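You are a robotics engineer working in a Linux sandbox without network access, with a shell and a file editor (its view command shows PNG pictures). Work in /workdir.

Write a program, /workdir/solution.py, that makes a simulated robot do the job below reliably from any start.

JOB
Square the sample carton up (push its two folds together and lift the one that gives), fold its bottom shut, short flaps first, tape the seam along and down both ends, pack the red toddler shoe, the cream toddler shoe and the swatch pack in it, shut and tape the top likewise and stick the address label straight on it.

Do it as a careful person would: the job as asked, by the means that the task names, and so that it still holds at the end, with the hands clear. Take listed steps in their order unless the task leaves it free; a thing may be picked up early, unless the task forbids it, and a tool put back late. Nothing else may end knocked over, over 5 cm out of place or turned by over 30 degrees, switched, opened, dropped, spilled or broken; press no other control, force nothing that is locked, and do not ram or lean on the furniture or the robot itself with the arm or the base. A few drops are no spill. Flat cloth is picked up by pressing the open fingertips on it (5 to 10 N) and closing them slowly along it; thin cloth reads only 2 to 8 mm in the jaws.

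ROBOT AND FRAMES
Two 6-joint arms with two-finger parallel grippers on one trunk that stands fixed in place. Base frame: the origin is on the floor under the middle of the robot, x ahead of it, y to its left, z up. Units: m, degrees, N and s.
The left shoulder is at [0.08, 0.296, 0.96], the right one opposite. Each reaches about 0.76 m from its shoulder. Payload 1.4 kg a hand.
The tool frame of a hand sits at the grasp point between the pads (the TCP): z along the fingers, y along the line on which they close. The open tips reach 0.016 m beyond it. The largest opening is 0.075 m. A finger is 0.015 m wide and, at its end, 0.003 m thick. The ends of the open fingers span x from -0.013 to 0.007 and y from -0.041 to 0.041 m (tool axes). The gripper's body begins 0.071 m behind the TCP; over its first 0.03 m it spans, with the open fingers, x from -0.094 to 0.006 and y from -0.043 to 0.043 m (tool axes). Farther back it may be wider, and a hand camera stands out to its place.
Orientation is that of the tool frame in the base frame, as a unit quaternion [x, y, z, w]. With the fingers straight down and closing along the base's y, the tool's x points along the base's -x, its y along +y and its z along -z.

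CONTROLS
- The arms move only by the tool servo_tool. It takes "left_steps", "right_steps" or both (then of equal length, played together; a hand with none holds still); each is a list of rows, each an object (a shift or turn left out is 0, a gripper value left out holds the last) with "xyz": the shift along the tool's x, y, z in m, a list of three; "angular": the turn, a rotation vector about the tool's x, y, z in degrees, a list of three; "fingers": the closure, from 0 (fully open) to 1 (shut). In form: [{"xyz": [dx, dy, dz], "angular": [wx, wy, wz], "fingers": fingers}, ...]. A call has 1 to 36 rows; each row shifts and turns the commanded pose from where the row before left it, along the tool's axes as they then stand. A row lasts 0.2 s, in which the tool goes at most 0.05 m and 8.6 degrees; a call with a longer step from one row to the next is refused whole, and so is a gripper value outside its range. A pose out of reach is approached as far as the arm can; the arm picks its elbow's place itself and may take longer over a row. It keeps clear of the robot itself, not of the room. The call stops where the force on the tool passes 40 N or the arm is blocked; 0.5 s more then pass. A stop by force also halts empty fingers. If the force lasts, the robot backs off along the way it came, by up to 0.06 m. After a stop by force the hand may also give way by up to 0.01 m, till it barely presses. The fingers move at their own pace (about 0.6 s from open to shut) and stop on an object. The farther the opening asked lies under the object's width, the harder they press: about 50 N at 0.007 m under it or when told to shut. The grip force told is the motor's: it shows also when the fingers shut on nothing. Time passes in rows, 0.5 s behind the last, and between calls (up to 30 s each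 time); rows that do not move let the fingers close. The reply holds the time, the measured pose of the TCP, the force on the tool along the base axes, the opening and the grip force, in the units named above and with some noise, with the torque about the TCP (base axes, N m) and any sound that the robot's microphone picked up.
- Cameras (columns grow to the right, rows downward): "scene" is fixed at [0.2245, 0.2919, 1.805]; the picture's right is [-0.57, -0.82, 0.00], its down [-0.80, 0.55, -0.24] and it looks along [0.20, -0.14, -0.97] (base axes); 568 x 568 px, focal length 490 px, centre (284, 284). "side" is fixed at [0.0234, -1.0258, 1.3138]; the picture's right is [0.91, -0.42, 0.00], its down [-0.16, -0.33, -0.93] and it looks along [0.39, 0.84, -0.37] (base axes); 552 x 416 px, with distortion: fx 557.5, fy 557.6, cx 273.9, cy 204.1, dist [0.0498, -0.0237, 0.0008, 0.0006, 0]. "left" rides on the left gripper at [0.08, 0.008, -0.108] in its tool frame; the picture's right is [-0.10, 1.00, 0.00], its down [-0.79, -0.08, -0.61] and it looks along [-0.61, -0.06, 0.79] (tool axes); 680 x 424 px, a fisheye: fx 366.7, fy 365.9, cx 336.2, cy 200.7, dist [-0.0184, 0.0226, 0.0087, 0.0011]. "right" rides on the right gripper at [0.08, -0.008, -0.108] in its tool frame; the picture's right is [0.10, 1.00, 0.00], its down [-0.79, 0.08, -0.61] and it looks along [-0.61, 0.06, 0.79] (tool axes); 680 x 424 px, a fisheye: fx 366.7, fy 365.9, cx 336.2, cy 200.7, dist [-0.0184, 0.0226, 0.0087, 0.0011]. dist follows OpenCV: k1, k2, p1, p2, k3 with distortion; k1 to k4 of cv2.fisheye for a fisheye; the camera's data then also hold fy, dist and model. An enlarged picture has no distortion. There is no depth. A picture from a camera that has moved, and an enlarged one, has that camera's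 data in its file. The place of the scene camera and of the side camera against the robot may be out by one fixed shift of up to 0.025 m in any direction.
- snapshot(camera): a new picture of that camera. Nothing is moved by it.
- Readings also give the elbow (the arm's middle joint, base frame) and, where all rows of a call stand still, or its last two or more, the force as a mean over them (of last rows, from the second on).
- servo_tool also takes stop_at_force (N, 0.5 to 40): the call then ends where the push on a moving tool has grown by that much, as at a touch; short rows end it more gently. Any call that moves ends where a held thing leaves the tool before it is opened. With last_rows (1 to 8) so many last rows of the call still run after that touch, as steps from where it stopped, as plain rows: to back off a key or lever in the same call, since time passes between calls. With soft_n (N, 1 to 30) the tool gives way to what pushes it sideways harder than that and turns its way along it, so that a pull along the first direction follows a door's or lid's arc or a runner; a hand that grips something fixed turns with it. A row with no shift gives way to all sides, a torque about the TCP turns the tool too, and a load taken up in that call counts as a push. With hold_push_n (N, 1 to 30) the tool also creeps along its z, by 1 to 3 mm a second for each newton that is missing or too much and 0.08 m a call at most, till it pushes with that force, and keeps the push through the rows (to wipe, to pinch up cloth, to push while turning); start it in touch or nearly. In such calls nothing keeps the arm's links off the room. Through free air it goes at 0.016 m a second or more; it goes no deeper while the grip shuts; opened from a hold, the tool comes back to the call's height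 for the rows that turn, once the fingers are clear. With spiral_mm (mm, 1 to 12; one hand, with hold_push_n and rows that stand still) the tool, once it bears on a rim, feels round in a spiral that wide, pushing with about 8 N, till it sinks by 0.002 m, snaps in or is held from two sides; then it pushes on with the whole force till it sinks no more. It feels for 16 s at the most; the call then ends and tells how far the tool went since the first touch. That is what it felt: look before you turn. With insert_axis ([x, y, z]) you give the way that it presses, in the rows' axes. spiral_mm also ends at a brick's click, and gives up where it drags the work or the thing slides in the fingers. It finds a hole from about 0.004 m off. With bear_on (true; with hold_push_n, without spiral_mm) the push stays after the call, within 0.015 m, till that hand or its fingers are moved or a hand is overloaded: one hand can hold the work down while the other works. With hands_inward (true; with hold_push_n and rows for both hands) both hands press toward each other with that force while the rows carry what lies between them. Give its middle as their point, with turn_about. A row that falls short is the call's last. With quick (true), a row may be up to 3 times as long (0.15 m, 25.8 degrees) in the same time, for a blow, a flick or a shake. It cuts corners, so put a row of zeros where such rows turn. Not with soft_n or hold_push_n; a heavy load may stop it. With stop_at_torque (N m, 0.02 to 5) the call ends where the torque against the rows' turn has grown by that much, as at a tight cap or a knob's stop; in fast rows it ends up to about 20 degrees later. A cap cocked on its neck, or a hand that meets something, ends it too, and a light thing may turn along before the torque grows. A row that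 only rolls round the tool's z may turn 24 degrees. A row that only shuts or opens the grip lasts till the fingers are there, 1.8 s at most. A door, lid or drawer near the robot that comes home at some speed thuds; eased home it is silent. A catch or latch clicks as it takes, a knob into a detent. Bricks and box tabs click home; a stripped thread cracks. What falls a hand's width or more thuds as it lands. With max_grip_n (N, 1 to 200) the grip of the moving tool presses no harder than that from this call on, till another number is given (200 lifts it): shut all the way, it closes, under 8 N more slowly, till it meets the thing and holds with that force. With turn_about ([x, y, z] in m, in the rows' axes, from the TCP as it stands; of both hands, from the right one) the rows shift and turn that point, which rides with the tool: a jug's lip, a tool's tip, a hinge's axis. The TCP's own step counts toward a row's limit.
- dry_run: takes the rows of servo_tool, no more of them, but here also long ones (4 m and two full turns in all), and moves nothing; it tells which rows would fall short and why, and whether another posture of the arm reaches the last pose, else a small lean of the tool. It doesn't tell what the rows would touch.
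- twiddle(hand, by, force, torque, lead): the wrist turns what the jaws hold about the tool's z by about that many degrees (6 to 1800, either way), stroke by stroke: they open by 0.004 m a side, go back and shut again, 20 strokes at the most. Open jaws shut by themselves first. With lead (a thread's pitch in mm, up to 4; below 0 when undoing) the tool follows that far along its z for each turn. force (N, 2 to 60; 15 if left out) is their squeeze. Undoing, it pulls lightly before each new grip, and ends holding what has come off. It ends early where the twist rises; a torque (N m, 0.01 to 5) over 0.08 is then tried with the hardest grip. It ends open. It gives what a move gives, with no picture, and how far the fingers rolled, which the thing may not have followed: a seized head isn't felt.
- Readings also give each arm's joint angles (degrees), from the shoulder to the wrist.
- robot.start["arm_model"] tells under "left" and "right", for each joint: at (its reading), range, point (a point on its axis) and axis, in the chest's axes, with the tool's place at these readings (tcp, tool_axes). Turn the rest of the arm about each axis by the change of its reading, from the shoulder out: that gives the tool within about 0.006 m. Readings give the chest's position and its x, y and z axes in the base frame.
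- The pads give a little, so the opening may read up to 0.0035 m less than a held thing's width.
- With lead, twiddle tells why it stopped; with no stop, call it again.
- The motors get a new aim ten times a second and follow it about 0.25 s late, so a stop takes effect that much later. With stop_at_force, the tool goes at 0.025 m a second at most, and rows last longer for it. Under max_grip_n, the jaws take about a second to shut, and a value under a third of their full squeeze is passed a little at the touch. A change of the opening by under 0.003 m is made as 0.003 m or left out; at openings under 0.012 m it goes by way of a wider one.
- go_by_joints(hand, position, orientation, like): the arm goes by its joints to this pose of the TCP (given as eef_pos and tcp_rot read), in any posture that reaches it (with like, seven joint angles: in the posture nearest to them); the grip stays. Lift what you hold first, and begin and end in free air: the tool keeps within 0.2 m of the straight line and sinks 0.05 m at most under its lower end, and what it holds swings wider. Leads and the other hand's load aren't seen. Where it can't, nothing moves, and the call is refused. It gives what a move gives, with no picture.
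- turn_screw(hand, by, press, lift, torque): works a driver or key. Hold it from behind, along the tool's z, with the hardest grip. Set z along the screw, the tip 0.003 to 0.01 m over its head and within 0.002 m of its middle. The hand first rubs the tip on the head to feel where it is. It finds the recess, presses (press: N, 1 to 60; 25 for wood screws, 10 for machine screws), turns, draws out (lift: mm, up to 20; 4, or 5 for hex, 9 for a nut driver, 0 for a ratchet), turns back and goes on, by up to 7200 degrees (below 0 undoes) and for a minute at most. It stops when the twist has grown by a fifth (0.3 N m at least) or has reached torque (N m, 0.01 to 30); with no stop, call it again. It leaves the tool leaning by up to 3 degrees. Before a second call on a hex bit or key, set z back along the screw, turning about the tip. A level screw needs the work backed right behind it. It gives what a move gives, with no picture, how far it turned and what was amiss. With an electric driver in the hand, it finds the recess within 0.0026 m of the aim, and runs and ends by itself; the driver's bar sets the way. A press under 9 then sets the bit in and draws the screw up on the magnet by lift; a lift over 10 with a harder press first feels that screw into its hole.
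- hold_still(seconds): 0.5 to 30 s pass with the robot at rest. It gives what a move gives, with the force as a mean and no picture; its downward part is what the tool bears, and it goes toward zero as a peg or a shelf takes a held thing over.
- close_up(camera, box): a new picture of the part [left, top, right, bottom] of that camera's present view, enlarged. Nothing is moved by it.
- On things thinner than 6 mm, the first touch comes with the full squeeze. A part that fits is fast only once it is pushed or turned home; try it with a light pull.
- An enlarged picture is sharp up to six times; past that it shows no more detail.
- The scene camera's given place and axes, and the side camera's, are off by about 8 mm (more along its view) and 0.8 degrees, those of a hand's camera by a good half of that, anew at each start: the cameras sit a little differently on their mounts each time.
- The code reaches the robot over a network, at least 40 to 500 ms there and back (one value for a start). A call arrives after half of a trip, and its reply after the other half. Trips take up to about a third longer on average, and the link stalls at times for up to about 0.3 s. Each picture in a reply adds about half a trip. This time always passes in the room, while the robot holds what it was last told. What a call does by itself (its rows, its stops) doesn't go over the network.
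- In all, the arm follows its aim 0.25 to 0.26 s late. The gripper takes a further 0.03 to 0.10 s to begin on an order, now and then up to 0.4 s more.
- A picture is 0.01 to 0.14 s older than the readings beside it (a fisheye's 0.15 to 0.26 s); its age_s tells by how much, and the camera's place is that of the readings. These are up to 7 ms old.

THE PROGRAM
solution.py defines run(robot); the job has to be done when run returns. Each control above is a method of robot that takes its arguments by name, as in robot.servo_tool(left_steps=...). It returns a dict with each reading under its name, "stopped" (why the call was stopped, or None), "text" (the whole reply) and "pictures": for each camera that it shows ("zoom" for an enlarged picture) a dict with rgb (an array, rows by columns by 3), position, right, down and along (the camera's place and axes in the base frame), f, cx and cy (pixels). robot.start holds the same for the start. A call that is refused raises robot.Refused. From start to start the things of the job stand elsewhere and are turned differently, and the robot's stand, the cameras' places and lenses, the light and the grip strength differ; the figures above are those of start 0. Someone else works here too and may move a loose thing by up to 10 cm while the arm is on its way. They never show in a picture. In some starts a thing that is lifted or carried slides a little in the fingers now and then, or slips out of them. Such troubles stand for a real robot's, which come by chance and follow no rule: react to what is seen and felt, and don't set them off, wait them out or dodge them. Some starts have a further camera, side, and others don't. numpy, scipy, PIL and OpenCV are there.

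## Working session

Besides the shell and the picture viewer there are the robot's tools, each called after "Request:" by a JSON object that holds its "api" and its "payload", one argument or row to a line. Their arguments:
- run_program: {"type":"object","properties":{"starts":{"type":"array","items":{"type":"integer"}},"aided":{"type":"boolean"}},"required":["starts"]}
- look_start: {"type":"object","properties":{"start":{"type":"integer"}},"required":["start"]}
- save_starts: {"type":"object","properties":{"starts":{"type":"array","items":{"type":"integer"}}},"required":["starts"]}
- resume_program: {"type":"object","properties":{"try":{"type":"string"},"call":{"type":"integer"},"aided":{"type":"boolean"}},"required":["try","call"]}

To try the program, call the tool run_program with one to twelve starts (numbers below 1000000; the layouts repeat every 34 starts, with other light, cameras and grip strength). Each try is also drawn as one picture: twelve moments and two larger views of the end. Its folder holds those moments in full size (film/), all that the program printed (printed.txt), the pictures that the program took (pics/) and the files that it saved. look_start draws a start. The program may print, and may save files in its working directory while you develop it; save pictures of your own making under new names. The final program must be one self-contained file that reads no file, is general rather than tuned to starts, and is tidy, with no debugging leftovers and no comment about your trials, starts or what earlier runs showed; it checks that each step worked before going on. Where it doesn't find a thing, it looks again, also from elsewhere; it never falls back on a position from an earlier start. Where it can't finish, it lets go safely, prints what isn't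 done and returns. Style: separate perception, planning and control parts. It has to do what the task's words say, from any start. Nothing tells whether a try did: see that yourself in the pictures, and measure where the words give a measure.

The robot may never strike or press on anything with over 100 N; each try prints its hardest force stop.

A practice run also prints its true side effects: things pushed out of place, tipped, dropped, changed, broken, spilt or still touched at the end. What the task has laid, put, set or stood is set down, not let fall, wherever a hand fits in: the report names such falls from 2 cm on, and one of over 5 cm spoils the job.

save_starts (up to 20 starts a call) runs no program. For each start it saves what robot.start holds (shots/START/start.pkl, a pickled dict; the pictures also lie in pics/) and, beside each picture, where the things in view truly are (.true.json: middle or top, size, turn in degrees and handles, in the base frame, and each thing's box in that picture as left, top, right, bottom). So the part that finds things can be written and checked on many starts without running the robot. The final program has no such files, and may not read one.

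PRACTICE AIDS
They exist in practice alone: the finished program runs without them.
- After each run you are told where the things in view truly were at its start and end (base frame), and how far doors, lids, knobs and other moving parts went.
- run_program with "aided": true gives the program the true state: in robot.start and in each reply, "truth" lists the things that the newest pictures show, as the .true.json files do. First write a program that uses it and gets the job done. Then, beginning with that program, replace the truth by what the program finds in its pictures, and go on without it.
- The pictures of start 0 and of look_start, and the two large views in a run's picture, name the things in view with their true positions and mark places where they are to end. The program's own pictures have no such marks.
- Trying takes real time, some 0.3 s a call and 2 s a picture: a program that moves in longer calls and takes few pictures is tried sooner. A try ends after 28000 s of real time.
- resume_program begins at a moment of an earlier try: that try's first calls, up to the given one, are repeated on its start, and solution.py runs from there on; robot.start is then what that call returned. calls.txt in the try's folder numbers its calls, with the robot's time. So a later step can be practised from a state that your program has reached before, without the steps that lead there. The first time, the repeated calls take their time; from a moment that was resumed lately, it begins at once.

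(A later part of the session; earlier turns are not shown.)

Request:
{"api": "run_program", "payload": {
  "starts": [104,105,106,107,108,109,110,111,112,89,98,99],
  "aided": true
}}

```text
start 104: the program crashed; ended at 0 s after 0 calls; force stops 0; side effects: none; picture: runs/063_start104/film.png
truly, at the start (base frame, m): toddler shoe middle [0.448, 0.265, 0.762], turned -1.0 degrees; sample carton inside top [0.406, -0.073, 0.828], turned -89.0 degrees; toddler shoe middle [0.413, 0.405, 0.763], turned 123.0 degrees; swatch pack middle [0.65, 0.285, 0.752], turned -148.0 degrees; address label middle [0.405, -0.438, 0.815], turned -103.0 degrees; sample carton front bottom flap middle [0.357, -0.073, 0.742], turned to 0.0 degrees (shut 90.0, open 0.0); sample carton back bottom flap middle [0.359, -0.243, 0.752], turned to 0.0 degrees (shut 90.0, open 0.0); sample carton left bottom flap middle [0.361, -0.038, 0.749], turned to 0.0 degrees (shut 90.0, open 0.0); sample carton right bottom flap middle [0.363, -0.278, 0.745], turned to -0.0 degrees (shut 90.0, open 0.0); sample carton back wall middle [0.452, -0.242, 0.752], turned to 178.0 degrees (shut 90.0, open 0.0); sample carton left wall middle [0.451, -0.037, 0.749], turned to 2.0 degrees (shut 90.0, open 0.0); sample carton front top flap middle [0.545, -0.071, 0.742], turned to 0.0 degrees (shut 90.0, open 0.0); sample carton left top flap middle [0.541, -0.036, 0.749], turned to 0.0 degrees (shut 90.0, open 0.0); sample carton back top flap middle [0.546, -0.241, 0.752], turned to 0.0 degrees (shut 90.0, open 0.0); label feeder middle [0.431, -0.443, 0.777], turned -103.0 degrees; red tape gun middle [0.511, 0.14, 0.769], turned 8.0 degrees
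truly, at the end (base frame, m): toddler shoe middle [0.448, 0.265, 0.762], turned -1.0 degrees; sample carton inside top [0.406, -0.073, 0.828], turned -89.0 degrees; toddler shoe middle [0.413, 0.405, 0.763], turned 123.0 degrees; swatch pack middle [0.65, 0.285, 0.752], turned -148.0 degrees; address label middle [0.405, -0.438, 0.815], turned -103.0 degrees; sample carton front bottom flap middle [0.357, -0.073, 0.742], turned to 0.0 degrees (shut 90.0, open 0.0); sample carton back bottom flap middle [0.359, -0.243, 0.752], turned to 0.0 degrees (shut 90.0, open 0.0); sample carton left bottom flap middle [0.361, -0.038, 0.749], turned to 0.0 degrees (shut 90.0, open 0.0); sample carton right bottom flap middle [0.363, -0.278, 0.745], turned to -0.0 degrees (shut 90.0, open 0.0); sample carton back wall middle [0.452, -0.242, 0.752], turned to 178.0 degrees (shut 90.0, open 0.0); sample carton left wall middle [0.451, -0.037, 0.749], turned to 2.0 degrees (shut 90.0, open 0.0); sample carton front top flap middle [0.545, -0.071, 0.742], turned to 0.0 degrees (shut 90.0, open 0.0); sample carton left top flap middle [0.541, -0.036, 0.749], turned to 0.0 degrees (shut 90.0, open 0.0); sample carton back top flap middle [0.546, -0.241, 0.752], turned to 0.0 degrees (shut 90.0, open 0.0); label feeder middle [0.431, -0.443, 0.777], turned -103.0 degrees; red tape gun middle [0.511, 0.14, 0.769], turned 8.0 degrees
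truly, parts that move: sample carton front bottom flap turns from 90 (shut) to 0 (open) degrees: 0 at the start, 0 to 0 on the way, 0 at the end; sample carton back bottom flap turns from 90 (shut) to 0 (open) degrees: 0 at the start, 0 to 0 on the way, 0 at the end; sample carton left bottom flap turns from 90 (shut) to 0 (open) degrees: 0 at the start, 0 to 0 on the way, 0 at the end; sample carton right bottom flap turns from 90 (shut) to 0 (open) degrees: -0 at the start, -0 to -0 on the way, -0 at the end; sample carton back wall turns from 90 (shut) to 0 (open) degrees: 178 at the start, 178 to 178 on the way, 178 at the end; sample carton left wall turns from 90 (shut) to 0 (open) degrees: 2 at the start, 2 to 2 on the way, 2 at the end; sample carton front top flap turns from 90 (shut) to 0 (open) degrees: 0 at the start, 0 to 0 on the way, 0 at the end; sample carton left top flap turns from 90 (shut) to 0 (open) degrees: 0 at the start, 0 to 0 on the way, 0 at the end
Traceback (most recent call last):
  File "solution.py", line 2827, in run
    P(open(f'ck{r.calls}.pkl', 'wb')).dump((i, job, r.T)); _p(f'=== {i} {name} (call {r.calls}, real {_time.time() - t0:.0f}s)')
    ~~~~~~~~~~~~~~~~~~~~~~~~~~~~~~~~~~~~~~^^^^^^^^^^^^^^^
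_pickle.PicklingError: Can't pickle <class '<run_path>.Trim'>: import of module '<run_path>' failed

start 105: the program crashed; ended at 0 s after 0 calls; force stops 0; side effects: none; picture: runs/063_start105/film.png
truly, at the start (base frame, m): sample carton middle [0.495, -0.087, 0.742], turned -179.0 degrees; toddler shoe middle [0.345, 0.248, 0.762], turned -1.0 degrees; sample carton inside top [0.494, -0.042, 0.828], turned -179.0 degrees; toddler shoe middle [0.402, 0.392, 0.763], turned -99.0 degrees; swatch pack middle [0.49, 0.267, 0.752], turned -94.0 degrees; address label middle [0.343, -0.448, 0.815], turned -93.0 degrees; label feeder middle [0.369, -0.45, 0.777], turned -93.0 degrees; sample carton back top flap middle [0.326, -0.182, 0.752], turned to 0.0 degrees (shut 90.0, open 0.0); sample carton right top flap middle [0.291, -0.179, 0.745], turned to -0.0 degrees (shut 90.0, open 0.0); sample carton front top flap middle [0.496, -0.18, 0.742], turned to 0.0 degrees (shut 90.0, open 0.0); sample carton back wall middle [0.325, -0.088, 0.752], turned to 178.0 degrees (shut 90.0, open 0.0); sample carton left top flap middle [0.531, -0.176, 0.749], turned to 0.0 degrees (shut 90.0, open 0.0); cream jar middle [0.225, -0.838, 0.763], turned -93.0 degrees
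truly, at the end (base frame, m): sample carton middle [0.495, -0.087, 0.742], turned -179.0 degrees; toddler shoe middle [0.345, 0.248, 0.762], turned -1.0 degrees; sample carton inside top [0.494, -0.042, 0.828], turned -179.0 degrees; toddler shoe middle [0.402, 0.392, 0.763], turned -99.0 degrees; swatch pack middle [0.49, 0.267, 0.752], turned -94.0 degrees; address label middle [0.343, -0.448, 0.815], turned -93.0 degrees; label feeder middle [0.369, -0.45, 0.777], turned -93.0 degrees; sample carton back top flap middle [0.326, -0.182, 0.752], turned to 0.0 degrees (shut 90.0, open 0.0); sample carton right top flap middle [0.291, -0.179, 0.745], turned to -0.0 degrees (shut 90.0, open 0.0); sample carton front top flap middle [0.496, -0.18, 0.742], turned to 0.0 degrees (shut 90.0, open 0.0); sample carton back wall middle [0.325, -0.088, 0.752], turned to 178.0 degrees (shut 90.0, open 0.0); sample carton left top flap middle [0.531, -0.176, 0.749], turned to 0.0 degrees (shut 90.0, open 0.0); cream jar middle [0.225, -0.838, 0.763], turned -93.0 degrees
truly, parts that move: sample carton back top flap turns from 90 (shut) to 0 (open) degrees: 0 at the start, 0 to 0 on the way, 0 at the end; sample carton right top flap turns from 90 (shut) to 0 (open) degrees: -0 at the start, -0 to -0 on the way, -0 at the end; sample carton front top flap turns from 90 (shut) to 0 (open) degrees: 0 at the start, 0 to 0 on the way, 0 at the end; sample carton back wall turns from 90 (shut) to 0 (open) degrees: 178 at the start, 178 to 178 on the way, 178 at the end; sample carton left top flap turns from 90 (shut) to 0 (open) degrees: 0 at the start, 0 to 0 on the way, 0 at the end
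Traceback (most recent call last):
  File "solution.py", line 2827, in run
    P(open(f'ck{r.calls}.pkl', 'wb')).dump((i, job, r.T)); _p(f'=== {i} {name} (call {r.calls}, real {_time.time() - t0:.0f}s)')
    ~~~~~~~~~~~~~~~~~~~~~~~~~~~~~~~~~~~~~~^^^^^^^^^^^^^^^
_pickle.PicklingError: Can't pickle <class '<run_path>.Trim'>: import of module '<run_path>' failed

start 106: the program crashed; ended at 0 s after 0 calls; force stops 0; side effects: none; picture: runs/063_start106/film.png
truly, at the start (base frame, m): toddler shoe middle [0.532, 0.359, 0.762], turned -160.0 degrees; sample carton inside top [0.463, 0.017, 0.828], turned -83.0 degrees; toddler shoe middle [0.543, 0.508, 0.763], turned 174.0 degrees; swatch pack middle [0.674, 0.367, 0.752], turned -167.0 degrees; address label middle [0.589, -0.348, 0.815], turned -106.0 degrees; sample carton left bottom flap middle [0.413, 0.046, 0.749], turned to 0.0 degrees (shut 90.0, open 0.0); sample carton front bottom flap middle [0.414, 0.011, 0.742], turned to 0.0 degrees (shut 90.0, open 0.0); sample carton back bottom flap middle [0.435, -0.158, 0.752], turned to 0.0 degrees (shut 90.0, open 0.0); sample carton left wall middle [0.503, 0.057, 0.749], turned to 2.0 degrees (shut 90.0, open 0.0); sample carton right bottom flap middle [0.443, -0.192, 0.745], turned to -0.0 degrees (shut 90.0, open 0.0); sample carton back wall middle [0.528, -0.146, 0.752], turned to 178.0 degrees (shut 90.0, open 0.0); sample carton right wall middle [0.533, -0.181, 0.745], turned to 2.0 degrees (shut 90.0, open 0.0); sample carton left top flap middle [0.592, 0.068, 0.749], turned to 0.0 degrees (shut 90.0, open 0.0); sample carton front top flap middle [0.6, 0.034, 0.742], turned to 0.0 degrees (shut 90.0, open 0.0);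 sample carton back top flap middle [0.621, -0.135, 0.752], turned to 0.0 degrees (shut 90.0, open 0.0)
truly, at the end (base frame, m): toddler shoe middle [0.532, 0.359, 0.762], turned -160.0 degrees; sample carton inside top [0.463, 0.017, 0.828], turned -83.0 degrees; toddler shoe middle [0.543, 0.508, 0.763], turned 174.0 degrees; swatch pack middle [0.674, 0.367, 0.752], turned -167.0 degrees; address label middle [0.589, -0.348, 0.815], turned -106.0 degrees; sample carton left bottom flap middle [0.413, 0.046, 0.749], turned to 0.0 degrees (shut 90.0, open 0.0); sample carton front bottom flap middle [0.414, 0.011, 0.742], turned to 0.0 degrees (shut 90.0, open 0.0); sample carton back bottom flap middle [0.435, -0.158, 0.752], turned to 0.0 degrees (shut 90.0, open 0.0); sample carton left wall middle [0.503, 0.057, 0.749], turned to 2.0 degrees (shut 90.0, open 0.0); sample carton right bottom flap middle [0.443, -0.192, 0.745], turned to -0.0 degrees (shut 90.0, open 0.0); sample carton back wall middle [0.528, -0.146, 0.752], turned to 178.0 degrees (shut 90.0, open 0.0); sample carton right wall middle [0.533, -0.181, 0.745], turned to 2.0 degrees (shut 90.0, open 0.0); sample carton left top flap middle [0.592, 0.068, 0.749], turned to 0.0 degrees (shut 90.0, open 0.0); sample carton front top flap middle [0.6, 0.034, 0.742], turned to 0.0 degrees (shut 90.0, open 0.0); sample carton back top flap middle [0.621, -0.135, 0.752], turned to 0.0 degrees (shut 90.0, open 0.0)
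truly, parts that move: sample carton left bottom flap turns from 90 (shut) to 0 (open) degrees: 0 at the start, 0 to 0 on the way, 0 at the end; sample carton front bottom flap turns from 90 (shut) to 0 (open) degrees: 0 at the start, 0 to 0 on the way, 0 at the end; sample carton back bottom flap turns from 90 (shut) to 0 (open) degrees: 0 at the start, 0 to 0 on the way, 0 at the end; sample carton left wall turns from 90 (shut) to 0 (open) degrees: 2 at the start, 2 to 2 on the way, 2 at the end; sample carton right bottom flap turns from 90 (shut) to 0 (open) degrees: -0 at the start, -0 to -0 on the way, -0 at the end; sample carton back wall turns from 90 (shut) to 0 (open) degrees: 178 at the start, 178 to 178 on the way, 178 at the end; sample carton right wall turns from 90 (shut) to 0 (open) degrees: 2 at the start, 2 to 2 on the way, 2 at the end; sample carton left top flap turns from 90 (shut) to 0 (open) degrees: 0 at the start, 0 to 0 on the way, 0 at the end
Traceback (most recent call last):
  File "solution.py", line 2827, in run
    P(open(f'ck{r.calls}.pkl', 'wb')).dump((i, job, r.T)); _p(f'=== {i} {name} (call {r.calls}, real {_time.time() - t0:.0f}s)')
    ~~~~~~~~~~~~~~~~~~~~~~~~~~~~~~~~~~~~~~^^^^^^^^^^^^^^^
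_pickle.PicklingError: Can't pickle <class '<run_path>.Trim'>: import of module '<run_path>' failed

start 107: the program crashed; ended at 0 s after 0 calls; force stops 0; side effects: none; picture: runs/063_start107/film.png
truly, at the start (base frame, m): toddler shoe middle [0.395, 0.424, 0.762], turned 2.0 degrees; sample carton inside top [0.439, -0.04, 0.828], turned -91.0 degrees; toddler shoe middle [0.384, 0.321, 0.763], turned 11.0 degrees; swatch pack middle [0.578, 0.352, 0.752], turned 60.0 degrees; address label middle [0.439, -0.43, 0.815], turned -91.0 degrees; label feeder middle [0.465, -0.43, 0.777], turned -91.0 degrees; sample carton right bottom flap middle [0.388, -0.243, 0.745], turned to -0.0 degrees (shut 90.0, open 0.0); sample carton back bottom flap middle [0.385, -0.208, 0.752], turned to 0.0 degrees (shut 90.0, open 0.0); sample carton back wall middle [0.479, -0.211, 0.752], turned to 178.0 degrees (shut 90.0, open 0.0); sample carton back top flap middle [0.573, -0.213, 0.752], turned to 0.0 degrees (shut 90.0, open 0.0)
truly, at the end (base frame, m): toddler shoe middle [0.395, 0.424, 0.762], turned 2.0 degrees; sample carton inside top [0.439, -0.04, 0.828], turned -91.0 degrees; toddler shoe middle [0.384, 0.321, 0.763], turned 11.0 degrees; swatch pack middle [0.578, 0.352, 0.752], turned 60.0 degrees; address label middle [0.439, -0.43, 0.815], turned -91.0 degrees; label feeder middle [0.465, -0.43, 0.777], turned -91.0 degrees; sample carton right bottom flap middle [0.388, -0.243, 0.745], turned to -0.0 degrees (shut 90.0, open 0.0); sample carton back bottom flap middle [0.385, -0.208, 0.752], turned to 0.0 degrees (shut 90.0, open 0.0); sample carton back wall middle [0.479, -0.211, 0.752], turned to 178.0 degrees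 (shut 90.0, open 0.0); sample carton back top flap middle [0.573, -0.213, 0.752], turned to 0.0 degrees (shut 90.0, open 0.0)
truly, parts that move: sample carton right bottom flap turns from 90 (shut) to 0 (open) degrees: -0 at the start, -0 to -0 on the way, -0 at the end; sample carton back bottom flap turns from 90 (shut) to 0 (open) degrees: 0 at the start, 0 to 0 on the way, 0 at the end; sample carton back wall turns from 90 (shut) to 0 (open) degrees: 178 at the start, 178 to 178 on the way, 178 at the end; sample carton back top flap turns from 90 (shut) to 0 (open) degrees: 0 at the start, 0 to 0 on the way, 0 at the end
Traceback (most recent call last):
  File "solution.py", line 2827, in run
    P(open(f'ck{r.calls}.pkl', 'wb')).dump((i, job, r.T)); _p(f'=== {i} {name} (call {r.calls}, real {_time.time() - t0:.0f}s)')
    ~~~~~~~~~~~~~~~~~~~~~~~~~~~~~~~~~~~~~~^^^^^^^^^^^^^^^
_pickle.PicklingError: Can't pickle <class '<run_path>.Trim'>: import of module '<run_path>' failed

start 108: the program crashed; ended at 0 s after 0 calls; force stops 0; side effects: none; picture: runs/063_start108/film.png
truly, at the start (base frame, m): toddler shoe middle [0.427, 0.28, 0.762], turned -4.0 degrees; sample carton inside top [0.286, -0.027, 0.828], turned -90.0 degrees; toddler shoe middle [0.474, 0.439, 0.763], turned 127.0 degrees; swatch pack middle [0.31, 0.474, 0.752], turned -150.0 degrees; address label middle [0.423, -0.44, 0.815], turned -57.0 degrees; sample carton left bottom flap middle [0.241, 0.008, 0.749], turned to 0.0 degrees (shut 90.0, open 0.0); sample carton front bottom flap middle [0.237, -0.027, 0.742], turned to 0.0 degrees (shut 90.0, open 0.0); sample carton left wall middle [0.331, 0.009, 0.749], turned to 2.0 degrees (shut 90.0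, open 0.0); sample carton left top flap middle [0.42, 0.009, 0.749], turned to 0.0 degrees (shut 90.0, open 0.0); sample carton back bottom flap middle [0.237, -0.197, 0.752], turned to 0.0 degrees (shut 90.0, open 0.0); sample carton front top flap middle [0.424, -0.026, 0.742], turned to 0.0 degrees (shut 90.0, open 0.0); sample carton back wall middle [0.331, -0.196, 0.752], turned to 178.0 degrees (shut 90.0, open 0.0); red tape gun middle [0.409, 0.151, 0.769], turned 9.0 degrees; sample carton right bottom flap middle [0.241, -0.232, 0.745], turned to -0.0 degrees (shut 90.0, open 0.0); sample carton right wall middle [0.331, -0.232, 0.745], turned to 2.0 degrees (shut 90.0, open 0.0); sample carton back top flap middle [0.425, -0.196, 0.752], turned to 0.0 degrees (shut 90.0, open 0.0)
truly, at the end (base frame, m): toddler shoe middle [0.427, 0.28, 0.762], turned -4.0 degrees; sample carton inside top [0.286, -0.027, 0.828], turned -90.0 degrees; toddler shoe middle [0.474, 0.439, 0.763], turned 127.0 degrees; swatch pack middle [0.31, 0.474, 0.752], turned -150.0 degrees; address label middle [0.423, -0.44, 0.815], turned -57.0 degrees; sample carton left bottom flap middle [0.241, 0.008, 0.749], turned to 0.0 degrees (shut 90.0, open 0.0); sample carton front bottom flap middle [0.237, -0.027, 0.742], turned to 0.0 degrees (shut 90.0, open 0.0); sample carton left wall middle [0.331, 0.009, 0.749], turned to 2.0 degrees (shut 90.0, open 0.0); sample carton left top flap middle [0.42, 0.009, 0.749], turned to 0.0 degrees (shut 90.0, open 0.0); sample carton back bottom flap middle [0.237, -0.197, 0.752], turned to 0.0 degrees (shut 90.0, open 0.0); sample carton front top flap middle [0.424, -0.026, 0.742], turned to 0.0 degrees (shut 90.0, open 0.0); sample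 carton back wall middle [0.331, -0.196, 0.752], turned to 178.0 degrees (shut 90.0, open 0.0); red tape gun middle [0.409, 0.151, 0.769], turned 9.0 degrees; sample carton right bottom flap middle [0.241, -0.232, 0.745], turned to -0.0 degrees (shut 90.0, open 0.0); sample carton right wall middle [0.331, -0.232, 0.745], turned to 2.0 degrees (shut 90.0, open 0.0); sample carton back top flap middle [0.425, -0.196, 0.752], turned to 0.0 degrees (shut 90.0, open 0.0)
truly, parts that move: sample carton left bottom flap turns from 90 (shut) to 0 (open) degrees: 0 at the start, 0 to 0 on the way, 0 at the end; sample carton front bottom flap turns from 90 (shut) to 0 (open) degrees: 0 at the start, 0 to 0 on the way, 0 at the end; sample carton left wall turns from 90 (shut) to 0 (open) degrees: 2 at the start, 2 to 2 on the way, 2 at the end; sample carton left top flap turns from 90 (shut) to 0 (open) degrees: 0 at the start, 0 to 0 on the way, 0 at the end; sample carton back bottom flap turns from 90 (shut) to 0 (open) degrees: 0 at the start, 0 to 0 on the way, 0 at the end; sample carton front top flap turns from 90 (shut) to 0 (open) degrees: 0 at the start, 0 to 0 on the way, 0 at the end; sample carton back wall turns from 90 (shut) to 0 (open) degrees: 178 at the start, 178 to 178 on the way, 178 at the end; sample carton right bottom flap turns from 90 (shut) to 0 (open) degrees: -0 at the start, -0 to -0 on the way, -0 at the end
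Traceback (most recent call last):
  File "solution.py", line 2827, in run
    P(open(f'ck{r.calls}.pkl', 'wb')).dump((i, job, r.T)); _p(f'=== {i} {name} (call {r.calls}, real {_time.time() - t0:.0f}s)')
    ~~~~~~~~~~~~~~~~~~~~~~~~~~~~~~~~~~~~~~^^^^^^^^^^^^^^^
_pickle.PicklingError: Can't pickle <class '<run_path>.Trim'>: import of module '<run_path>' failed

start 109: the program crashed; ended at 0 s after 0 calls; force stops 0; side effects: none; picture: runs/063_start109/film.png
truly, at the start (base frame, m): toddler shoe middle [0.395, 0.512, 0.762], turned -162.0 degrees; sample carton inside top [0.405, 0.054, 0.828], turned -84.0 degrees; toddler shoe middle [0.423, 0.388, 0.763], turned -142.0 degrees; swatch pack middle [0.622, 0.432, 0.752], turned -39.0 degrees; address label middle [0.586, -0.396, 0.815], turned -77.0 degrees; sample carton back bottom flap middle [0.373, -0.12, 0.752], turned to 0.0 degrees (shut 90.0, open 0.0); sample carton front bottom flap middle [0.356, 0.049, 0.742], turned to 0.0 degrees (shut 90.0, open 0.0); sample carton left bottom flap middle [0.356, 0.084, 0.749], turned to 0.0 degrees (shut 90.0, open 0.0); sample carton right bottom flap middle [0.38, -0.155, 0.745], turned to -0.0 degrees (shut 90.0, open 0.0); sample carton back wall middle [0.466, -0.111, 0.752], turned to 178.0 degrees (shut 90.0, open 0.0); sample carton left wall middle [0.446, 0.093, 0.749], turned to 2.0 degrees (shut 90.0, open 0.0); sample carton right wall middle [0.47, -0.146, 0.745], turned to 2.0 degrees (shut 90.0, open 0.0); sample carton back top flap middle [0.559, -0.101, 0.752], turned to 0.0 degrees (shut 90.0, open 0.0); sample carton front top flap middle [0.543, 0.068, 0.742], turned to 0.0 degrees (shut 90.0, open 0.0); sample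 carton left top flap middle [0.535, 0.102, 0.749], turned to 0.0 degrees (shut 90.0, open 0.0); sample carton right top flap middle [0.559, -0.137, 0.745], turned to -0.0 degrees (shut 90.0, open 0.0)
truly, at the end (base frame, m): toddler shoe middle [0.395, 0.512, 0.762], turned -162.0 degrees; sample carton inside top [0.405, 0.054, 0.828], turned -84.0 degrees; toddler shoe middle [0.423, 0.388, 0.763], turned -142.0 degrees; swatch pack middle [0.622, 0.432, 0.752], turned -39.0 degrees; address label middle [0.586, -0.396, 0.815], turned -77.0 degrees; sample carton back bottom flap middle [0.373, -0.12, 0.752], turned to 0.0 degrees (shut 90.0, open 0.0); sample carton front bottom flap middle [0.356, 0.049, 0.742], turned to 0.0 degrees (shut 90.0, open 0.0); sample carton left bottom flap middle [0.356, 0.084, 0.749], turned to 0.0 degrees (shut 90.0, open 0.0); sample carton right bottom flap middle [0.38, -0.155, 0.745], turned to -0.0 degrees (shut 90.0, open 0.0); sample carton back wall middle [0.466, -0.111, 0.752], turned to 178.0 degrees (shut 90.0, open 0.0); sample carton left wall middle [0.446, 0.093, 0.749], turned to 2.0 degrees (shut 90.0, open 0.0); sample carton right wall middle [0.47, -0.146, 0.745], turned to 2.0 degrees (shut 90.0, open 0.0); sample carton back top flap middle [0.559, -0.101, 0.752], turned to 0.0 degrees (shut 90.0, open 0.0); sample carton front top flap middle [0.543, 0.068, 0.742], turned to 0.0 degrees (shut 90.0, open 0.0); sample carton left top flap middle [0.535, 0.102, 0.749], turned to 0.0 degrees (shut 90.0, open 0.0); sample carton right top flap middle [0.559, -0.137, 0.745], turned to -0.0 degrees (shut 90.0, open 0.0)
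truly, parts that move: sample carton back bottom flap turns from 90 (shut) to 0 (open) degrees: 0 at the start, 0 to 0 on the way, 0 at the end; sample carton front bottom flap turns from 90 (shut) to 0 (open) degrees: 0 at the start, 0 to 0 on the way, 0 at the end; sample carton left bottom flap turns from 90 (shut) to 0 (open) degrees: 0 at the start, 0 to 0 on the way, 0 at the end; sample carton right bottom flap turns from 90 (shut) to 0 (open) degrees: -0 at the start, -0 to -0 on the way, -0 at the end; sample carton back wall turns from 90 (shut) to 0 (open) degrees: 178 at the start, 178 to 178 on the way, 178 at the end; sample carton left wall turns from 90 (shut) to 0 (open) degrees: 2 at the start, 2 to 2 on the way, 2 at the end; sample carton right wall turns from 90 (shut) to 0 (open) degrees: 2 at the start, 2 to 2 on the way, 2 at the end; sample carton back top flap turns from 90 (shut) to 0 (open) degrees: 0 at the start, 0 to 0 on the way, 0 at the end
Traceback (most recent call last):
  File "solution.py", line 2827, in run
    P(open(f'ck{r.calls}.pkl', 'wb')).dump((i, job, r.T)); _p(f'=== {i} {name} (call {r.calls}, real {_time.time() - t0:.0f}s)')
    ~~~~~~~~~~~~~~~~~~~~~~~~~~~~~~~~~~~~~~^^^^^^^^^^^^^^^
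_pickle.PicklingError: Can't pickle <class '<run_path>.Trim'>: import of module '<run_path>' failed

start 110: the program crashed; ended at 0 s after 0 calls; force stops 0; side effects: none; picture: runs/063_start110/film.png
truly, at the start (base frame, m): sample carton middle [0.384, 0.043, 0.742], turned -91.0 degrees; toddler shoe middle [0.318, 0.348, 0.762], turned 1.0 degrees; sample carton inside top [0.34, 0.043, 0.828], turned -91.0 degrees; toddler shoe middle [0.535, 0.468, 0.763], turned -95.0 degrees; swatch pack middle [0.447, 0.458, 0.752], turned -164.0 degrees; address label middle [0.345, -0.347, 0.815], turned -91.0 degrees; label feeder middle [0.371, -0.347, 0.777], turned -91.0 degrees; red tape gun middle [0.4, 0.231, 0.769], turned 9.0 degrees; sample carton left bottom flap middle [0.295, 0.079, 0.749], turned to 0.0 degrees (shut 90.0, open 0.0); sample carton left wall middle [0.385, 0.078, 0.749], turned to 2.0 degrees (shut 90.0, open 0.0); sample carton right bottom flap middle [0.292, -0.161, 0.745], turned to -0.0 degrees (shut 90.0, open 0.0); sample carton front bottom flap middle [0.291, 0.044, 0.742], turned to 0.0 degrees (shut 90.0, open 0.0); sample carton right wall middle [0.382, -0.163, 0.745], turned to 2.0 degrees (shut 90.0, open 0.0); sample carton left top flap middle [0.475, 0.077, 0.749], turned to 0.0 degrees (shut 90.0, open 0.0); sample carton back bottom flap middle [0.289, -0.126, 0.752], turned to 0.0 degrees (shut 90.0, open 0.0); sample carton back wall middle [0.383, -0.127, 0.752], turned to 178.0 degrees (shut 90.0, open 0.0)
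truly, at the end (base frame, m): sample carton middle [0.384, 0.043, 0.742], turned -91.0 degrees; toddler shoe middle [0.318, 0.348, 0.762], turned 1.0 degrees; sample carton inside top [0.34, 0.043, 0.828], turned -91.0 degrees; toddler shoe middle [0.535, 0.468, 0.763], turned -95.0 degrees; swatch pack middle [0.447, 0.458, 0.752], turned -164.0 degrees; address label middle [0.345, -0.347, 0.815], turned -91.0 degrees; label feeder middle [0.371, -0.347, 0.777], turned -91.0 degrees; red tape gun middle [0.4, 0.231, 0.769], turned 9.0 degrees; sample carton left bottom flap middle [0.295, 0.079, 0.749], turned to 0.0 degrees (shut 90.0, open 0.0); sample carton left wall middle [0.385, 0.078, 0.749], turned to 2.0 degrees (shut 90.0, open 0.0); sample carton right bottom flap middle [0.292, -0.161, 0.745], turned to -0.0 degrees (shut 90.0, open 0.0); sample carton front bottom flap middle [0.291, 0.044, 0.742], turned to 0.0 degrees (shut 90.0, open 0.0); sample carton right wall middle [0.382, -0.163, 0.745], turned to 2.0 degrees (shut 90.0, open 0.0); sample carton left top flap middle [0.475, 0.077, 0.749], turned to 0.0 degrees (shut 90.0, open 0.0); sample carton back bottom flap middle [0.289, -0.126, 0.752], turned to 0.0 degrees (shut 90.0, open 0.0); sample carton back wall middle [0.383, -0.127, 0.752], turned to 178.0 degrees (shut 90.0, open 0.0)
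truly, parts that move: sample carton left bottom flap turns from 90 (shut) to 0 (open) degrees: 0 at the start, 0 to 0 on the way, 0 at the end; sample carton left wall turns from 90 (shut) to 0 (open) degrees: 2 at the start, 2 to 2 on the way, 2 at the end; sample carton right bottom flap turns from 90 (shut) to 0 (open) degrees: -0 at the start, -0 to -0 on the way, -0 at the end; sample carton front bottom flap turns from 90 (shut) to 0 (open) degrees: 0 at the start, 0 to 0 on the way, 0 at the end; sample carton right wall turns from 90 (shut) to 0 (open) degrees: 2 at the start, 2 to 2 on the way, 2 at the end; sample carton left top flap turns from 90 (shut) to 0 (open) degrees: 0 at the start, 0 to 0 on the way, 0 at the end; sample carton back bottom flap turns from 90 (shut) to 0 (open) degrees: 0 at the start, 0 to 0 on the way, 0 at the end; sample carton back wall turns from 90 (shut) to 0 (open) degrees: 178 at the start, 178 to 178 on the way, 178 at the end
Traceback (most recent call last):
  File "solution.py", line 2827, in run
    P(open(f'ck{r.calls}.pkl', 'wb')).dump((i, job, r.T)); _p(f'=== {i} {name} (call {r.calls}, real {_time.time() - t0:.0f}s)')
    ~~~~~~~~~~~~~~~~~~~~~~~~~~~~~~~~~~~~~~^^^^^^^^^^^^^^^
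_pickle.PicklingError: Can't pickle <class '<run_path>.Trim'>: import of module '<run_path>' failed

start 111: the program crashed; ended at 0 s after 0 calls; force stops 0; side effects: none; picture: runs/063_start111/film.png
truly, at the start (base frame, m): toddler shoe middle [0.387, 0.256, 0.762], turned -6.0 degrees; sample carton inside top [0.429, -0.037, 0.828], turned -111.0 degrees; toddler shoe middle [0.562, 0.297, 0.763], turned -11.0 degrees; swatch pack middle [0.367, 0.369, 0.752], turned -173.0 degrees; address label middle [0.35, -0.445, 0.815], turned -98.0 degrees; sample carton back bottom flap middle [0.322, -0.178, 0.752], turned to 0.0 degrees (shut 90.0, open 0.0); sample carton right bottom flap middle [0.313, -0.212, 0.745], turned to -0.0 degrees (shut 90.0, open 0.0); sample carton front bottom flap middle [0.383, -0.019, 0.742], turned to 0.0 degrees (shut 90.0, open 0.0); sample carton back wall middle [0.41, -0.211, 0.752], turned to 178.0 degrees (shut 90.0, open 0.0); sample carton left bottom flap middle [0.399, 0.012, 0.749], turned to 0.0 degrees (shut 90.0, open 0.0); sample carton right wall middle [0.397, -0.244, 0.745], turned to 2.0 degrees (shut 90.0, open 0.0); sample carton left wall middle [0.483, -0.02, 0.749], turned to 2.0 degrees (shut 90.0, open 0.0); sample carton back top flap middle [0.497, -0.245, 0.752], turned to 0.0 degrees (shut 90.0, open 0.0); sample carton front top flap middle [0.558, -0.086, 0.742], turned to 0.0 degrees (shut 90.0, open 0.0); sample carton left top flap middle [0.567, -0.052, 0.749], turned to 0.0 degrees (shut 90.0, open 0.0); red tape gun middle [0.465, 0.132, 0.769], turned 8.0 degrees
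truly, at the end (base frame, m): toddler shoe middle [0.387, 0.256, 0.762], turned -6.0 degrees; sample carton inside top [0.429, -0.037, 0.828], turned -111.0 degrees; toddler shoe middle [0.562, 0.297, 0.763], turned -11.0 degrees; swatch pack middle [0.367, 0.369, 0.752], turned -173.0 degrees; address label middle [0.35, -0.445, 0.815], turned -98.0 degrees; sample carton back bottom flap middle [0.322, -0.178, 0.752], turned to 0.0 degrees (shut 90.0, open 0.0); sample carton right bottom flap middle [0.313, -0.212, 0.745], turned to -0.0 degrees (shut 90.0, open 0.0); sample carton front bottom flap middle [0.383, -0.019, 0.742], turned to 0.0 degrees (shut 90.0, open 0.0); sample carton back wall middle [0.41, -0.211, 0.752], turned to 178.0 degrees (shut 90.0, open 0.0); sample carton left bottom flap middle [0.399, 0.012, 0.749], turned to 0.0 degrees (shut 90.0, open 0.0); sample carton right wall middle [0.397, -0.244, 0.745], turned to 2.0 degrees (shut 90.0, open 0.0); sample carton left wall middle [0.483, -0.02, 0.749], turned to 2.0 degrees (shut 90.0, open 0.0); sample carton back top flap middle [0.497, -0.245, 0.752], turned to 0.0 degrees (shut 90.0, open 0.0); sample carton front top flap middle [0.558, -0.086, 0.742], turned to 0.0 degrees (shut 90.0, open 0.0); sample carton left top flap middle [0.567, -0.052, 0.749], turned to 0.0 degrees (shut 90.0, open 0.0); red tape gun middle [0.465, 0.132, 0.769], turned 8.0 degrees
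truly, parts that move: sample carton back bottom flap turns from 90 (shut) to 0 (open) degrees: 0 at the start, 0 to 0 on the way, 0 at the end; sample carton right bottom flap turns from 90 (shut) to 0 (open) degrees: -0 at the start, -0 to -0 on the way, -0 at the end; sample carton front bottom flap turns from 90 (shut) to 0 (open) degrees: 0 at the start, 0 to 0 on the way, 0 at the end; sample carton back wall turns from 90 (shut) to 0 (open) degrees: 178 at the start, 178 to 178 on the way, 178 at the end; sample carton left bottom flap turns from 90 (shut) to 0 (open) degrees: 0 at the start, 0 to 0 on the way, 0 at the end; sample carton right wall turns from 90 (shut) to 0 (open) degrees: 2 at the start, 2 to 2 on the way, 2 at the end; sample carton left wall turns from 90 (shut) to 0 (open) degrees: 2 at the start, 2 to 2 on the way, 2 at the end; sample carton back top flap turns from 90 (shut) to 0 (open) degrees: 0 at the start, 0 to 0 on the way, 0 at the end
Traceback (most recent call last):
  File "solution.py", line 2827, in run
    P(open(f'ck{r.calls}.pkl', 'wb')).dump((i, job, r.T)); _p(f'=== {i} {name} (call {r.calls}, real {_time.time() - t0:.0f}s)')
    ~~~~~~~~~~~~~~~~~~~~~~~~~~~~~~~~~~~~~~^^^^^^^^^^^^^^^
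_pickle.PicklingError: Can't pickle <class '<run_path>.Trim'>: import of module '<run_path>' failed

start 112: the program crashed; ended at 0 s after 0 calls; force stops 0; side effects: none; picture: runs/063_start112/film.png
truly, at the start (base frame, m): sample carton middle [0.346, -0.08, 0.742], turned -97.0 degrees; toddler shoe middle [0.318, 0.299, 0.762], turned 175.0 degrees; sample carton inside top [0.302, -0.075, 0.828], turned -97.0 degrees; toddler shoe middle [0.48, 0.311, 0.763], turned 55.0 degrees; swatch pack middle [0.625, 0.227, 0.752], turned 16.0 degrees; address label middle [0.284, -0.442, 0.815], turned -93.0 degrees; sample carton front bottom flap middle [0.253, -0.07, 0.742], turned to 0.0 degrees (shut 90.0, open 0.0); sample carton left wall middle [0.35, -0.045, 0.749], turned to 2.0 degrees (shut 90.0, open 0.0); sample carton left bottom flap middle [0.261, -0.035, 0.749], turned to 0.0 degrees (shut 90.0, open 0.0); sample carton back wall middle [0.327, -0.249, 0.752], turned to 178.0 degrees (shut 90.0, open 0.0); sample carton back bottom flap middle [0.234, -0.238, 0.752], turned to 0.0 degrees (shut 90.0, open 0.0); sample carton front top flap middle [0.439, -0.091, 0.742], turned to 0.0 degrees (shut 90.0, open 0.0); sample carton left top flap middle [0.44, -0.056, 0.749], turned to 0.0 degrees (shut 90.0, open 0.0); red tape gun middle [0.408, 0.106, 0.769], turned 4.0 degrees; sample carton back top flap middle [0.42, -0.26, 0.752], turned to 0.0 degrees (shut 90.0, open 0.0); label feeder middle [0.31, -0.443, 0.777], turned -93.0 degrees
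truly, at the end (base frame, m): sample carton middle [0.346, -0.08, 0.742], turned -97.0 degrees; toddler shoe middle [0.318, 0.299, 0.762], turned 175.0 degrees; sample carton inside top [0.302, -0.075, 0.828], turned -97.0 degrees; toddler shoe middle [0.48, 0.311, 0.763], turned 55.0 degrees; swatch pack middle [0.625, 0.227, 0.752], turned 16.0 degrees; address label middle [0.284, -0.442, 0.815], turned -93.0 degrees; sample carton front bottom flap middle [0.253, -0.07, 0.742], turned to 0.0 degrees (shut 90.0, open 0.0); sample carton left wall middle [0.35, -0.045, 0.749], turned to 2.0 degrees (shut 90.0, open 0.0); sample carton left bottom flap middle [0.261, -0.035, 0.749], turned to 0.0 degrees (shut 90.0, open 0.0); sample carton back wall middle [0.327, -0.249, 0.752], turned to 178.0 degrees (shut 90.0, open 0.0); sample carton back bottom flap middle [0.234, -0.238, 0.752], turned to 0.0 degrees (shut 90.0, open 0.0); sample carton front top flap middle [0.439, -0.091, 0.742], turned to 0.0 degrees (shut 90.0, open 0.0); sample carton left top flap middle [0.44, -0.056, 0.749], turned to 0.0 degrees (shut 90.0, open 0.0); red tape gun middle [0.408, 0.106, 0.769], turned 4.0 degrees; sample carton back top flap middle [0.42, -0.26, 0.752], turned to 0.0 degrees (shut 90.0, open 0.0); label feeder middle [0.31, -0.443, 0.777], turned -93.0 degrees
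truly, parts that move: sample carton front bottom flap turns from 90 (shut) to 0 (open) degrees: 0 at the start, 0 to 0 on the way, 0 at the end; sample carton left wall turns from 90 (shut) to 0 (open) degrees: 2 at the start, 2 to 2 on the way, 2 at the end; sample carton left bottom flap turns from 90 (shut) to 0 (open) degrees: 0 at the start, 0 to 0 on the way, 0 at the end; sample carton back wall turns from 90 (shut) to 0 (open) degrees: 178 at the start, 178 to 178 on the way, 178 at the end; sample carton back bottom flap turns from 90 (shut) to 0 (open) degrees: 0 at the start, 0 to 0 on the way, 0 at the end; sample carton front top flap turns from 90 (shut) to 0 (open) degrees: 0 at the start, 0 to 0 on the way, 0 at the end; sample carton left top flap turns from 90 (shut) to 0 (open) degrees: 0 at the start, 0 to 0 on the way, 0 at the end; sample carton back top flap turns from 90 (shut) to 0 (open) degrees: 0 at the start, 0 to 0 on the way, 0 at the end
Traceback (most recent call last):
  File "solution.py", line 2827, in run
    P(open(f'ck{r.calls}.pkl', 'wb')).dump((i, job, r.T)); _p(f'=== {i} {name} (call {r.calls}, real {_time.time() - t0:.0f}s)')
    ~~~~~~~~~~~~~~~~~~~~~~~~~~~~~~~~~~~~~~^^^^^^^^^^^^^^^
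_pickle.PicklingError: Can't pickle <class '<run_path>.Trim'>: import of module '<run_path>' failed

start 89: the program crashed; ended at 0 s after 0 calls; force stops 0; side effects: none; picture: runs/063_start89/film.png
truly, at the start (base frame, m): toddler shoe middle [0.367, 0.402, 0.762], turned 19.0 degrees; sample carton inside top [0.397, 0.058, 0.828], turned -103.0 degrees; toddler shoe middle [0.38, 0.571, 0.763], turned -112.0 degrees; swatch pack middle [0.517, 0.483, 0.752], turned 26.0 degrees; address label middle [0.536, -0.287, 0.815], turned -110.0 degrees; sample carton back bottom flap middle [0.311, -0.097, 0.752], turned to 0.0 degrees (shut 90.0, open 0.0); sample carton front bottom flap middle [0.349, 0.068, 0.742], turned to 0.0 degrees (shut 90.0, open 0.0); sample carton left bottom flap middle [0.36, 0.102, 0.749], turned to 0.0 degrees (shut 90.0, open 0.0); sample carton right bottom flap middle [0.307, -0.132, 0.745], turned to -0.0 degrees (shut 90.0, open 0.0); sample carton back wall middle [0.403, -0.118, 0.752], turned to 178.0 degrees (shut 90.0, open 0.0); sample carton left wall middle [0.448, 0.082, 0.749], turned to 2.0 degrees (shut 90.0, open 0.0); sample carton right wall middle [0.395, -0.152, 0.745], turned to 2.0 degrees (shut 90.0, open 0.0); red tape gun middle [0.44, 0.264, 0.769], turned 19.0 degrees; sample carton back top flap middle [0.494, -0.139, 0.752], turned to 0.0 degrees (shut 90.0, open 0.0); sample carton front top flap middle [0.532, 0.027, 0.742], turned to 0.0 degrees (shut 90.0, open 0.0); sample carton left top flap middle [0.536, 0.062, 0.749], turned to 0.0 degrees (shut 90.0, open 0.0)
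truly, at the end (base frame, m): toddler shoe middle [0.367, 0.402, 0.762], turned 19.0 degrees; sample carton inside top [0.397, 0.058, 0.828], turned -103.0 degrees; toddler shoe middle [0.38, 0.571, 0.763], turned -112.0 degrees; swatch pack middle [0.517, 0.483, 0.752], turned 26.0 degrees; address label middle [0.536, -0.287, 0.815], turned -110.0 degrees; sample carton back bottom flap middle [0.311, -0.097, 0.752], turned to 0.0 degrees (shut 90.0, open 0.0); sample carton front bottom flap middle [0.349, 0.068, 0.742], turned to 0.0 degrees (shut 90.0, open 0.0); sample carton left bottom flap middle [0.36, 0.102, 0.749], turned to 0.0 degrees (shut 90.0, open 0.0); sample carton right bottom flap middle [0.307, -0.132, 0.745], turned to -0.0 degrees (shut 90.0, open 0.0); sample carton back wall middle [0.403, -0.118, 0.752], turned to 178.0 degrees (shut 90.0, open 0.0); sample carton left wall middle [0.448, 0.082, 0.749], turned to 2.0 degrees (shut 90.0, open 0.0); sample carton right wall middle [0.395, -0.152, 0.745], turned to 2.0 degrees (shut 90.0, open 0.0); red tape gun middle [0.44, 0.264, 0.769], turned 19.0 degrees; sample carton back top flap middle [0.494, -0.139, 0.752], turned to 0.0 degrees (shut 90.0, open 0.0); sample carton front top flap middle [0.532, 0.027, 0.742], turned to 0.0 degrees (shut 90.0, open 0.0); sample carton left top flap middle [0.536, 0.062, 0.749], turned to 0.0 degrees (shut 90.0, open 0.0)
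truly, parts that move: sample carton back bottom flap turns from 90 (shut) to 0 (open) degrees: 0 at the start, 0 to 0 on the way, 0 at the end; sample carton front bottom flap turns from 90 (shut) to 0 (open) degrees: 0 at the start, 0 to 0 on the way, 0 at the end; sample carton left bottom flap turns from 90 (shut) to 0 (open) degrees: 0 at the start, 0 to 0 on the way, 0 at the end; sample carton right bottom flap turns from 90 (shut) to 0 (open) degrees: -0 at the start, -0 to -0 on the way, -0 at the end; sample carton back wall turns from 90 (shut) to 0 (open) degrees: 178 at the start, 178 to 178 on the way, 178 at the end; sample carton left wall turns from 90 (shut) to 0 (open) degrees: 2 at the start, 2 to 2 on the way, 2 at the end; sample carton right wall turns from 90 (shut) to 0 (open) degrees: 2 at the start, 2 to 2 on the way, 2 at the end; sample carton back top flap turns from 90 (shut) to 0 (open) degrees: 0 at the start, 0 to 0 on the way, 0 at the end
Traceback (most recent call last):
  File "solution.py", line 2827, in run
    P(open(f'ck{r.calls}.pkl', 'wb')).dump((i, job, r.T)); _p(f'=== {i} {name} (call {r.calls}, real {_time.time() - t0:.0f}s)')
    ~~~~~~~~~~~~~~~~~~~~~~~~~~~~~~~~~~~~~~^^^^^^^^^^^^^^^
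_pickle.PicklingError: Can't pickle <class '<run_path>.Trim'>: import of module '<run_path>' failed

start 98: the program crashed; ended at 0 s after 0 calls; force stops 0; side effects: none; picture: runs/063_start98/film.png
truly, at the start (base frame, m): sample carton middle [0.451, -0.054, 0.742], turned -100.0 degrees; toddler shoe middle [0.351, 0.468, 0.762], turned 89.0 degrees; sample carton inside top [0.407, -0.047, 0.828], turned -100.0 degrees; toddler shoe middle [0.613, 0.461, 0.763], turned -174.0 degrees; swatch pack middle [0.645, 0.339, 0.752], turned 78.0 degrees; address label middle [0.349, -0.441, 0.815], turned -104.0 degrees; label feeder middle [0.374, -0.447, 0.777], turned -104.0 degrees; sample carton right bottom flap middle [0.326, -0.241, 0.745], turned to -0.0 degrees (shut 90.0, open 0.0); sample carton right wall middle [0.415, -0.256, 0.745], turned to 2.0 degrees (shut 90.0, open 0.0); sample carton back bottom flap middle [0.329, -0.205, 0.752], turned to 0.0 degrees (shut 90.0, open 0.0); sample carton back wall middle [0.421, -0.222, 0.752], turned to 178.0 degrees (shut 90.0, open 0.0); sample carton back top flap middle [0.514, -0.238, 0.752], turned to 0.0 degrees (shut 90.0, open 0.0); cream jar middle [0.342, -0.806, 0.763], turned -89.0 degrees; sample carton front bottom flap middle [0.358, -0.038, 0.742], turned to 0.0 degrees (shut 90.0, open 0.0)
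truly, at the end (base frame, m): sample carton middle [0.451, -0.054, 0.742], turned -100.0 degrees; toddler shoe middle [0.351, 0.468, 0.762], turned 89.0 degrees; sample carton inside top [0.407, -0.047, 0.828], turned -100.0 degrees; toddler shoe middle [0.613, 0.461, 0.763], turned -174.0 degrees; swatch pack middle [0.645, 0.339, 0.752], turned 78.0 degrees; address label middle [0.349, -0.441, 0.815], turned -104.0 degrees; label feeder middle [0.374, -0.447, 0.777], turned -104.0 degrees; sample carton right bottom flap middle [0.326, -0.241, 0.745], turned to -0.0 degrees (shut 90.0, open 0.0); sample carton right wall middle [0.415, -0.256, 0.745], turned to 2.0 degrees (shut 90.0, open 0.0); sample carton back bottom flap middle [0.329, -0.205, 0.752], turned to 0.0 degrees (shut 90.0, open 0.0); sample carton back wall middle [0.421, -0.222, 0.752], turned to 178.0 degrees (shut 90.0, open 0.0); sample carton back top flap middle [0.514, -0.238, 0.752], turned to 0.0 degrees (shut 90.0, open 0.0); cream jar middle [0.342, -0.806, 0.763], turned -89.0 degrees; sample carton front bottom flap middle [0.358, -0.038, 0.742], turned to 0.0 degrees (shut 90.0, open 0.0)
truly, parts that move: sample carton right bottom flap turns from 90 (shut) to 0 (open) degrees: -0 at the start, -0 to -0 on the way, -0 at the end; sample carton right wall turns from 90 (shut) to 0 (open) degrees: 2 at the start, 2 to 2 on the way, 2 at the end; sample carton back bottom flap turns from 90 (shut) to 0 (open) degrees: 0 at the start, 0 to 0 on the way, 0 at the end; sample carton back wall turns from 90 (shut) to 0 (open) degrees: 178 at the start, 178 to 178 on the way, 178 at the end; sample carton back top flap turns from 90 (shut) to 0 (open) degrees: 0 at the start, 0 to 0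 on the way, 0 at the end; sample carton front bottom flap turns from 90 (shut) to 0 (open) degrees: 0 at the start, 0 to 0 on the way, 0 at the end
Traceback (most recent call last):
  File "solution.py", line 2827, in run
    P(open(f'ck{r.calls}.pkl', 'wb')).dump((i, job, r.T)); _p(f'=== {i} {name} (call {r.calls}, real {_time.time() - t0:.0f}s)')
    ~~~~~~~~~~~~~~~~~~~~~~~~~~~~~~~~~~~~~~^^^^^^^^^^^^^^^
_pickle.PicklingError: Can't pickle <class '<run_path>.Trim'>: import of module '<run_path>' failed

start 99: the program crashed; ended at 0 s after 0 calls; force stops 0; side effects: none; picture: runs/063_start99/film.png
truly, at the start (base frame, m): sample carton middle [0.456, -0.044, 0.742], turned -101.0 degrees; toddler shoe middle [0.406, 0.334, 0.762], turned -8.0 degrees; sample carton inside top [0.413, -0.036, 0.828], turned -101.0 degrees; toddler shoe middle [0.682, 0.405, 0.763], turned -156.0 degrees; swatch pack middle [0.449, 0.512, 0.752], turned 17.0 degrees; address label middle [0.491, -0.445, 0.815], turned -73.0 degrees; red tape gun middle [0.484, 0.177, 0.769], turned 10.0 degrees; sample carton right bottom flap middle [0.33, -0.229, 0.745], turned to -0.0 degrees (shut 90.0, open 0.0); label feeder middle [0.516, -0.438, 0.777], turned -73.0 degrees; sample carton right wall middle [0.419, -0.246, 0.745], turned to 2.0 degrees (shut 90.0, open 0.0); sample carton back bottom flap middle [0.333, -0.194, 0.752], turned to 0.0 degrees (shut 90.0, open 0.0); sample carton left bottom flap middle [0.374, 0.007, 0.749], turned to 0.0 degrees (shut 90.0, open 0.0); sample carton back wall middle [0.425, -0.211, 0.752], turned to 178.0 degrees (shut 90.0, open 0.0); sample carton front bottom flap middle [0.364, -0.027, 0.742], turned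 to 0.0 degrees (shut 90.0, open 0.0); sample carton left wall middle [0.463, -0.009, 0.749], turned to 2.0 degrees (shut 90.0, open 0.0); sample carton back top flap middle [0.517, -0.228, 0.752], turned to 0.0 degrees (shut 90.0, open 0.0)
truly, at the end (base frame, m): sample carton middle [0.456, -0.044, 0.742], turned -101.0 degrees; toddler shoe middle [0.406, 0.334, 0.762], turned -8.0 degrees; sample carton inside top [0.413, -0.036, 0.828], turned -101.0 degrees; toddler shoe middle [0.682, 0.405, 0.763], turned -156.0 degrees; swatch pack middle [0.449, 0.512, 0.752], turned 17.0 degrees; address label middle [0.491, -0.445, 0.815], turned -73.0 degrees; red tape gun middle [0.484, 0.177, 0.769], turned 10.0 degrees; sample carton right bottom flap middle [0.33, -0.229, 0.745], turned to -0.0 degrees (shut 90.0, open 0.0); label feeder middle [0.516, -0.438, 0.777], turned -73.0 degrees; sample carton right wall middle [0.419, -0.246, 0.745], turned to 2.0 degrees (shut 90.0, open 0.0); sample carton back bottom flap middle [0.333, -0.194, 0.752], turned to 0.0 degrees (shut 90.0, open 0.0); sample carton left bottom flap middle [0.374, 0.007, 0.749], turned to 0.0 degrees (shut 90.0, open 0.0); sample carton back wall middle [0.425, -0.211, 0.752], turned to 178.0 degrees (shut 90.0, open 0.0); sample carton front bottom flap middle [0.364, -0.027, 0.742], turned to 0.0 degrees (shut 90.0, open 0.0); sample carton left wall middle [0.463, -0.009, 0.749], turned to 2.0 degrees (shut 90.0, open 0.0); sample carton back top flap middle [0.517, -0.228, 0.752], turned to 0.0 degrees (shut 90.0, open 0.0)
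truly, parts that move: sample carton right bottom flap turns from 90 (shut) to 0 (open) degrees: -0 at the start, -0 to -0 on the way, -0 at the end; sample carton right wall turns from 90 (shut) to 0 (open) degrees: 2 at the start, 2 to 2 on the way, 2 at the end; sample carton back bottom flap turns from 90 (shut) to 0 (open) degrees: 0 at the start, 0 to 0 on the way, 0 at the end; sample carton left bottom flap turns from 90 (shut) to 0 (open) degrees: 0 at the start, 0 to 0 on the way, 0 at the end; sample carton back wall turns from 90 (shut) to 0 (open) degrees: 178 at the start, 178 to 178 on the way, 178 at the end; sample carton front bottom flap turns from 90 (shut) to 0 (open) degrees: 0 at the start, 0 to 0 on the way, 0 at the end; sample carton left wall turns from 90 (shut) to 0 (open) degrees: 2 at the start, 2 to 2 on the way, 2 at the end; sample carton back top flap turns from 90 (shut) to 0 (open) degrees: 0 at the start, 0 to 0 on the way, 0 at the end
Traceback (most recent call last):
  File "solution.py", line 2827, in run
    P(open(f'ck{r.calls}.pkl', 'wb')).dump((i, job, r.T)); _p(f'=== {i} {name} (call {r.calls}, real {_time.time() - t0:.0f}s)')
    ~~~~~~~~~~~~~~~~~~~~~~~~~~~~~~~~~~~~~~^^^^^^^^^^^^^^^
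_pickle.PicklingError: Can't pickle <class '<run_path>.Trim'>: import of module '<run_path>' failed
```

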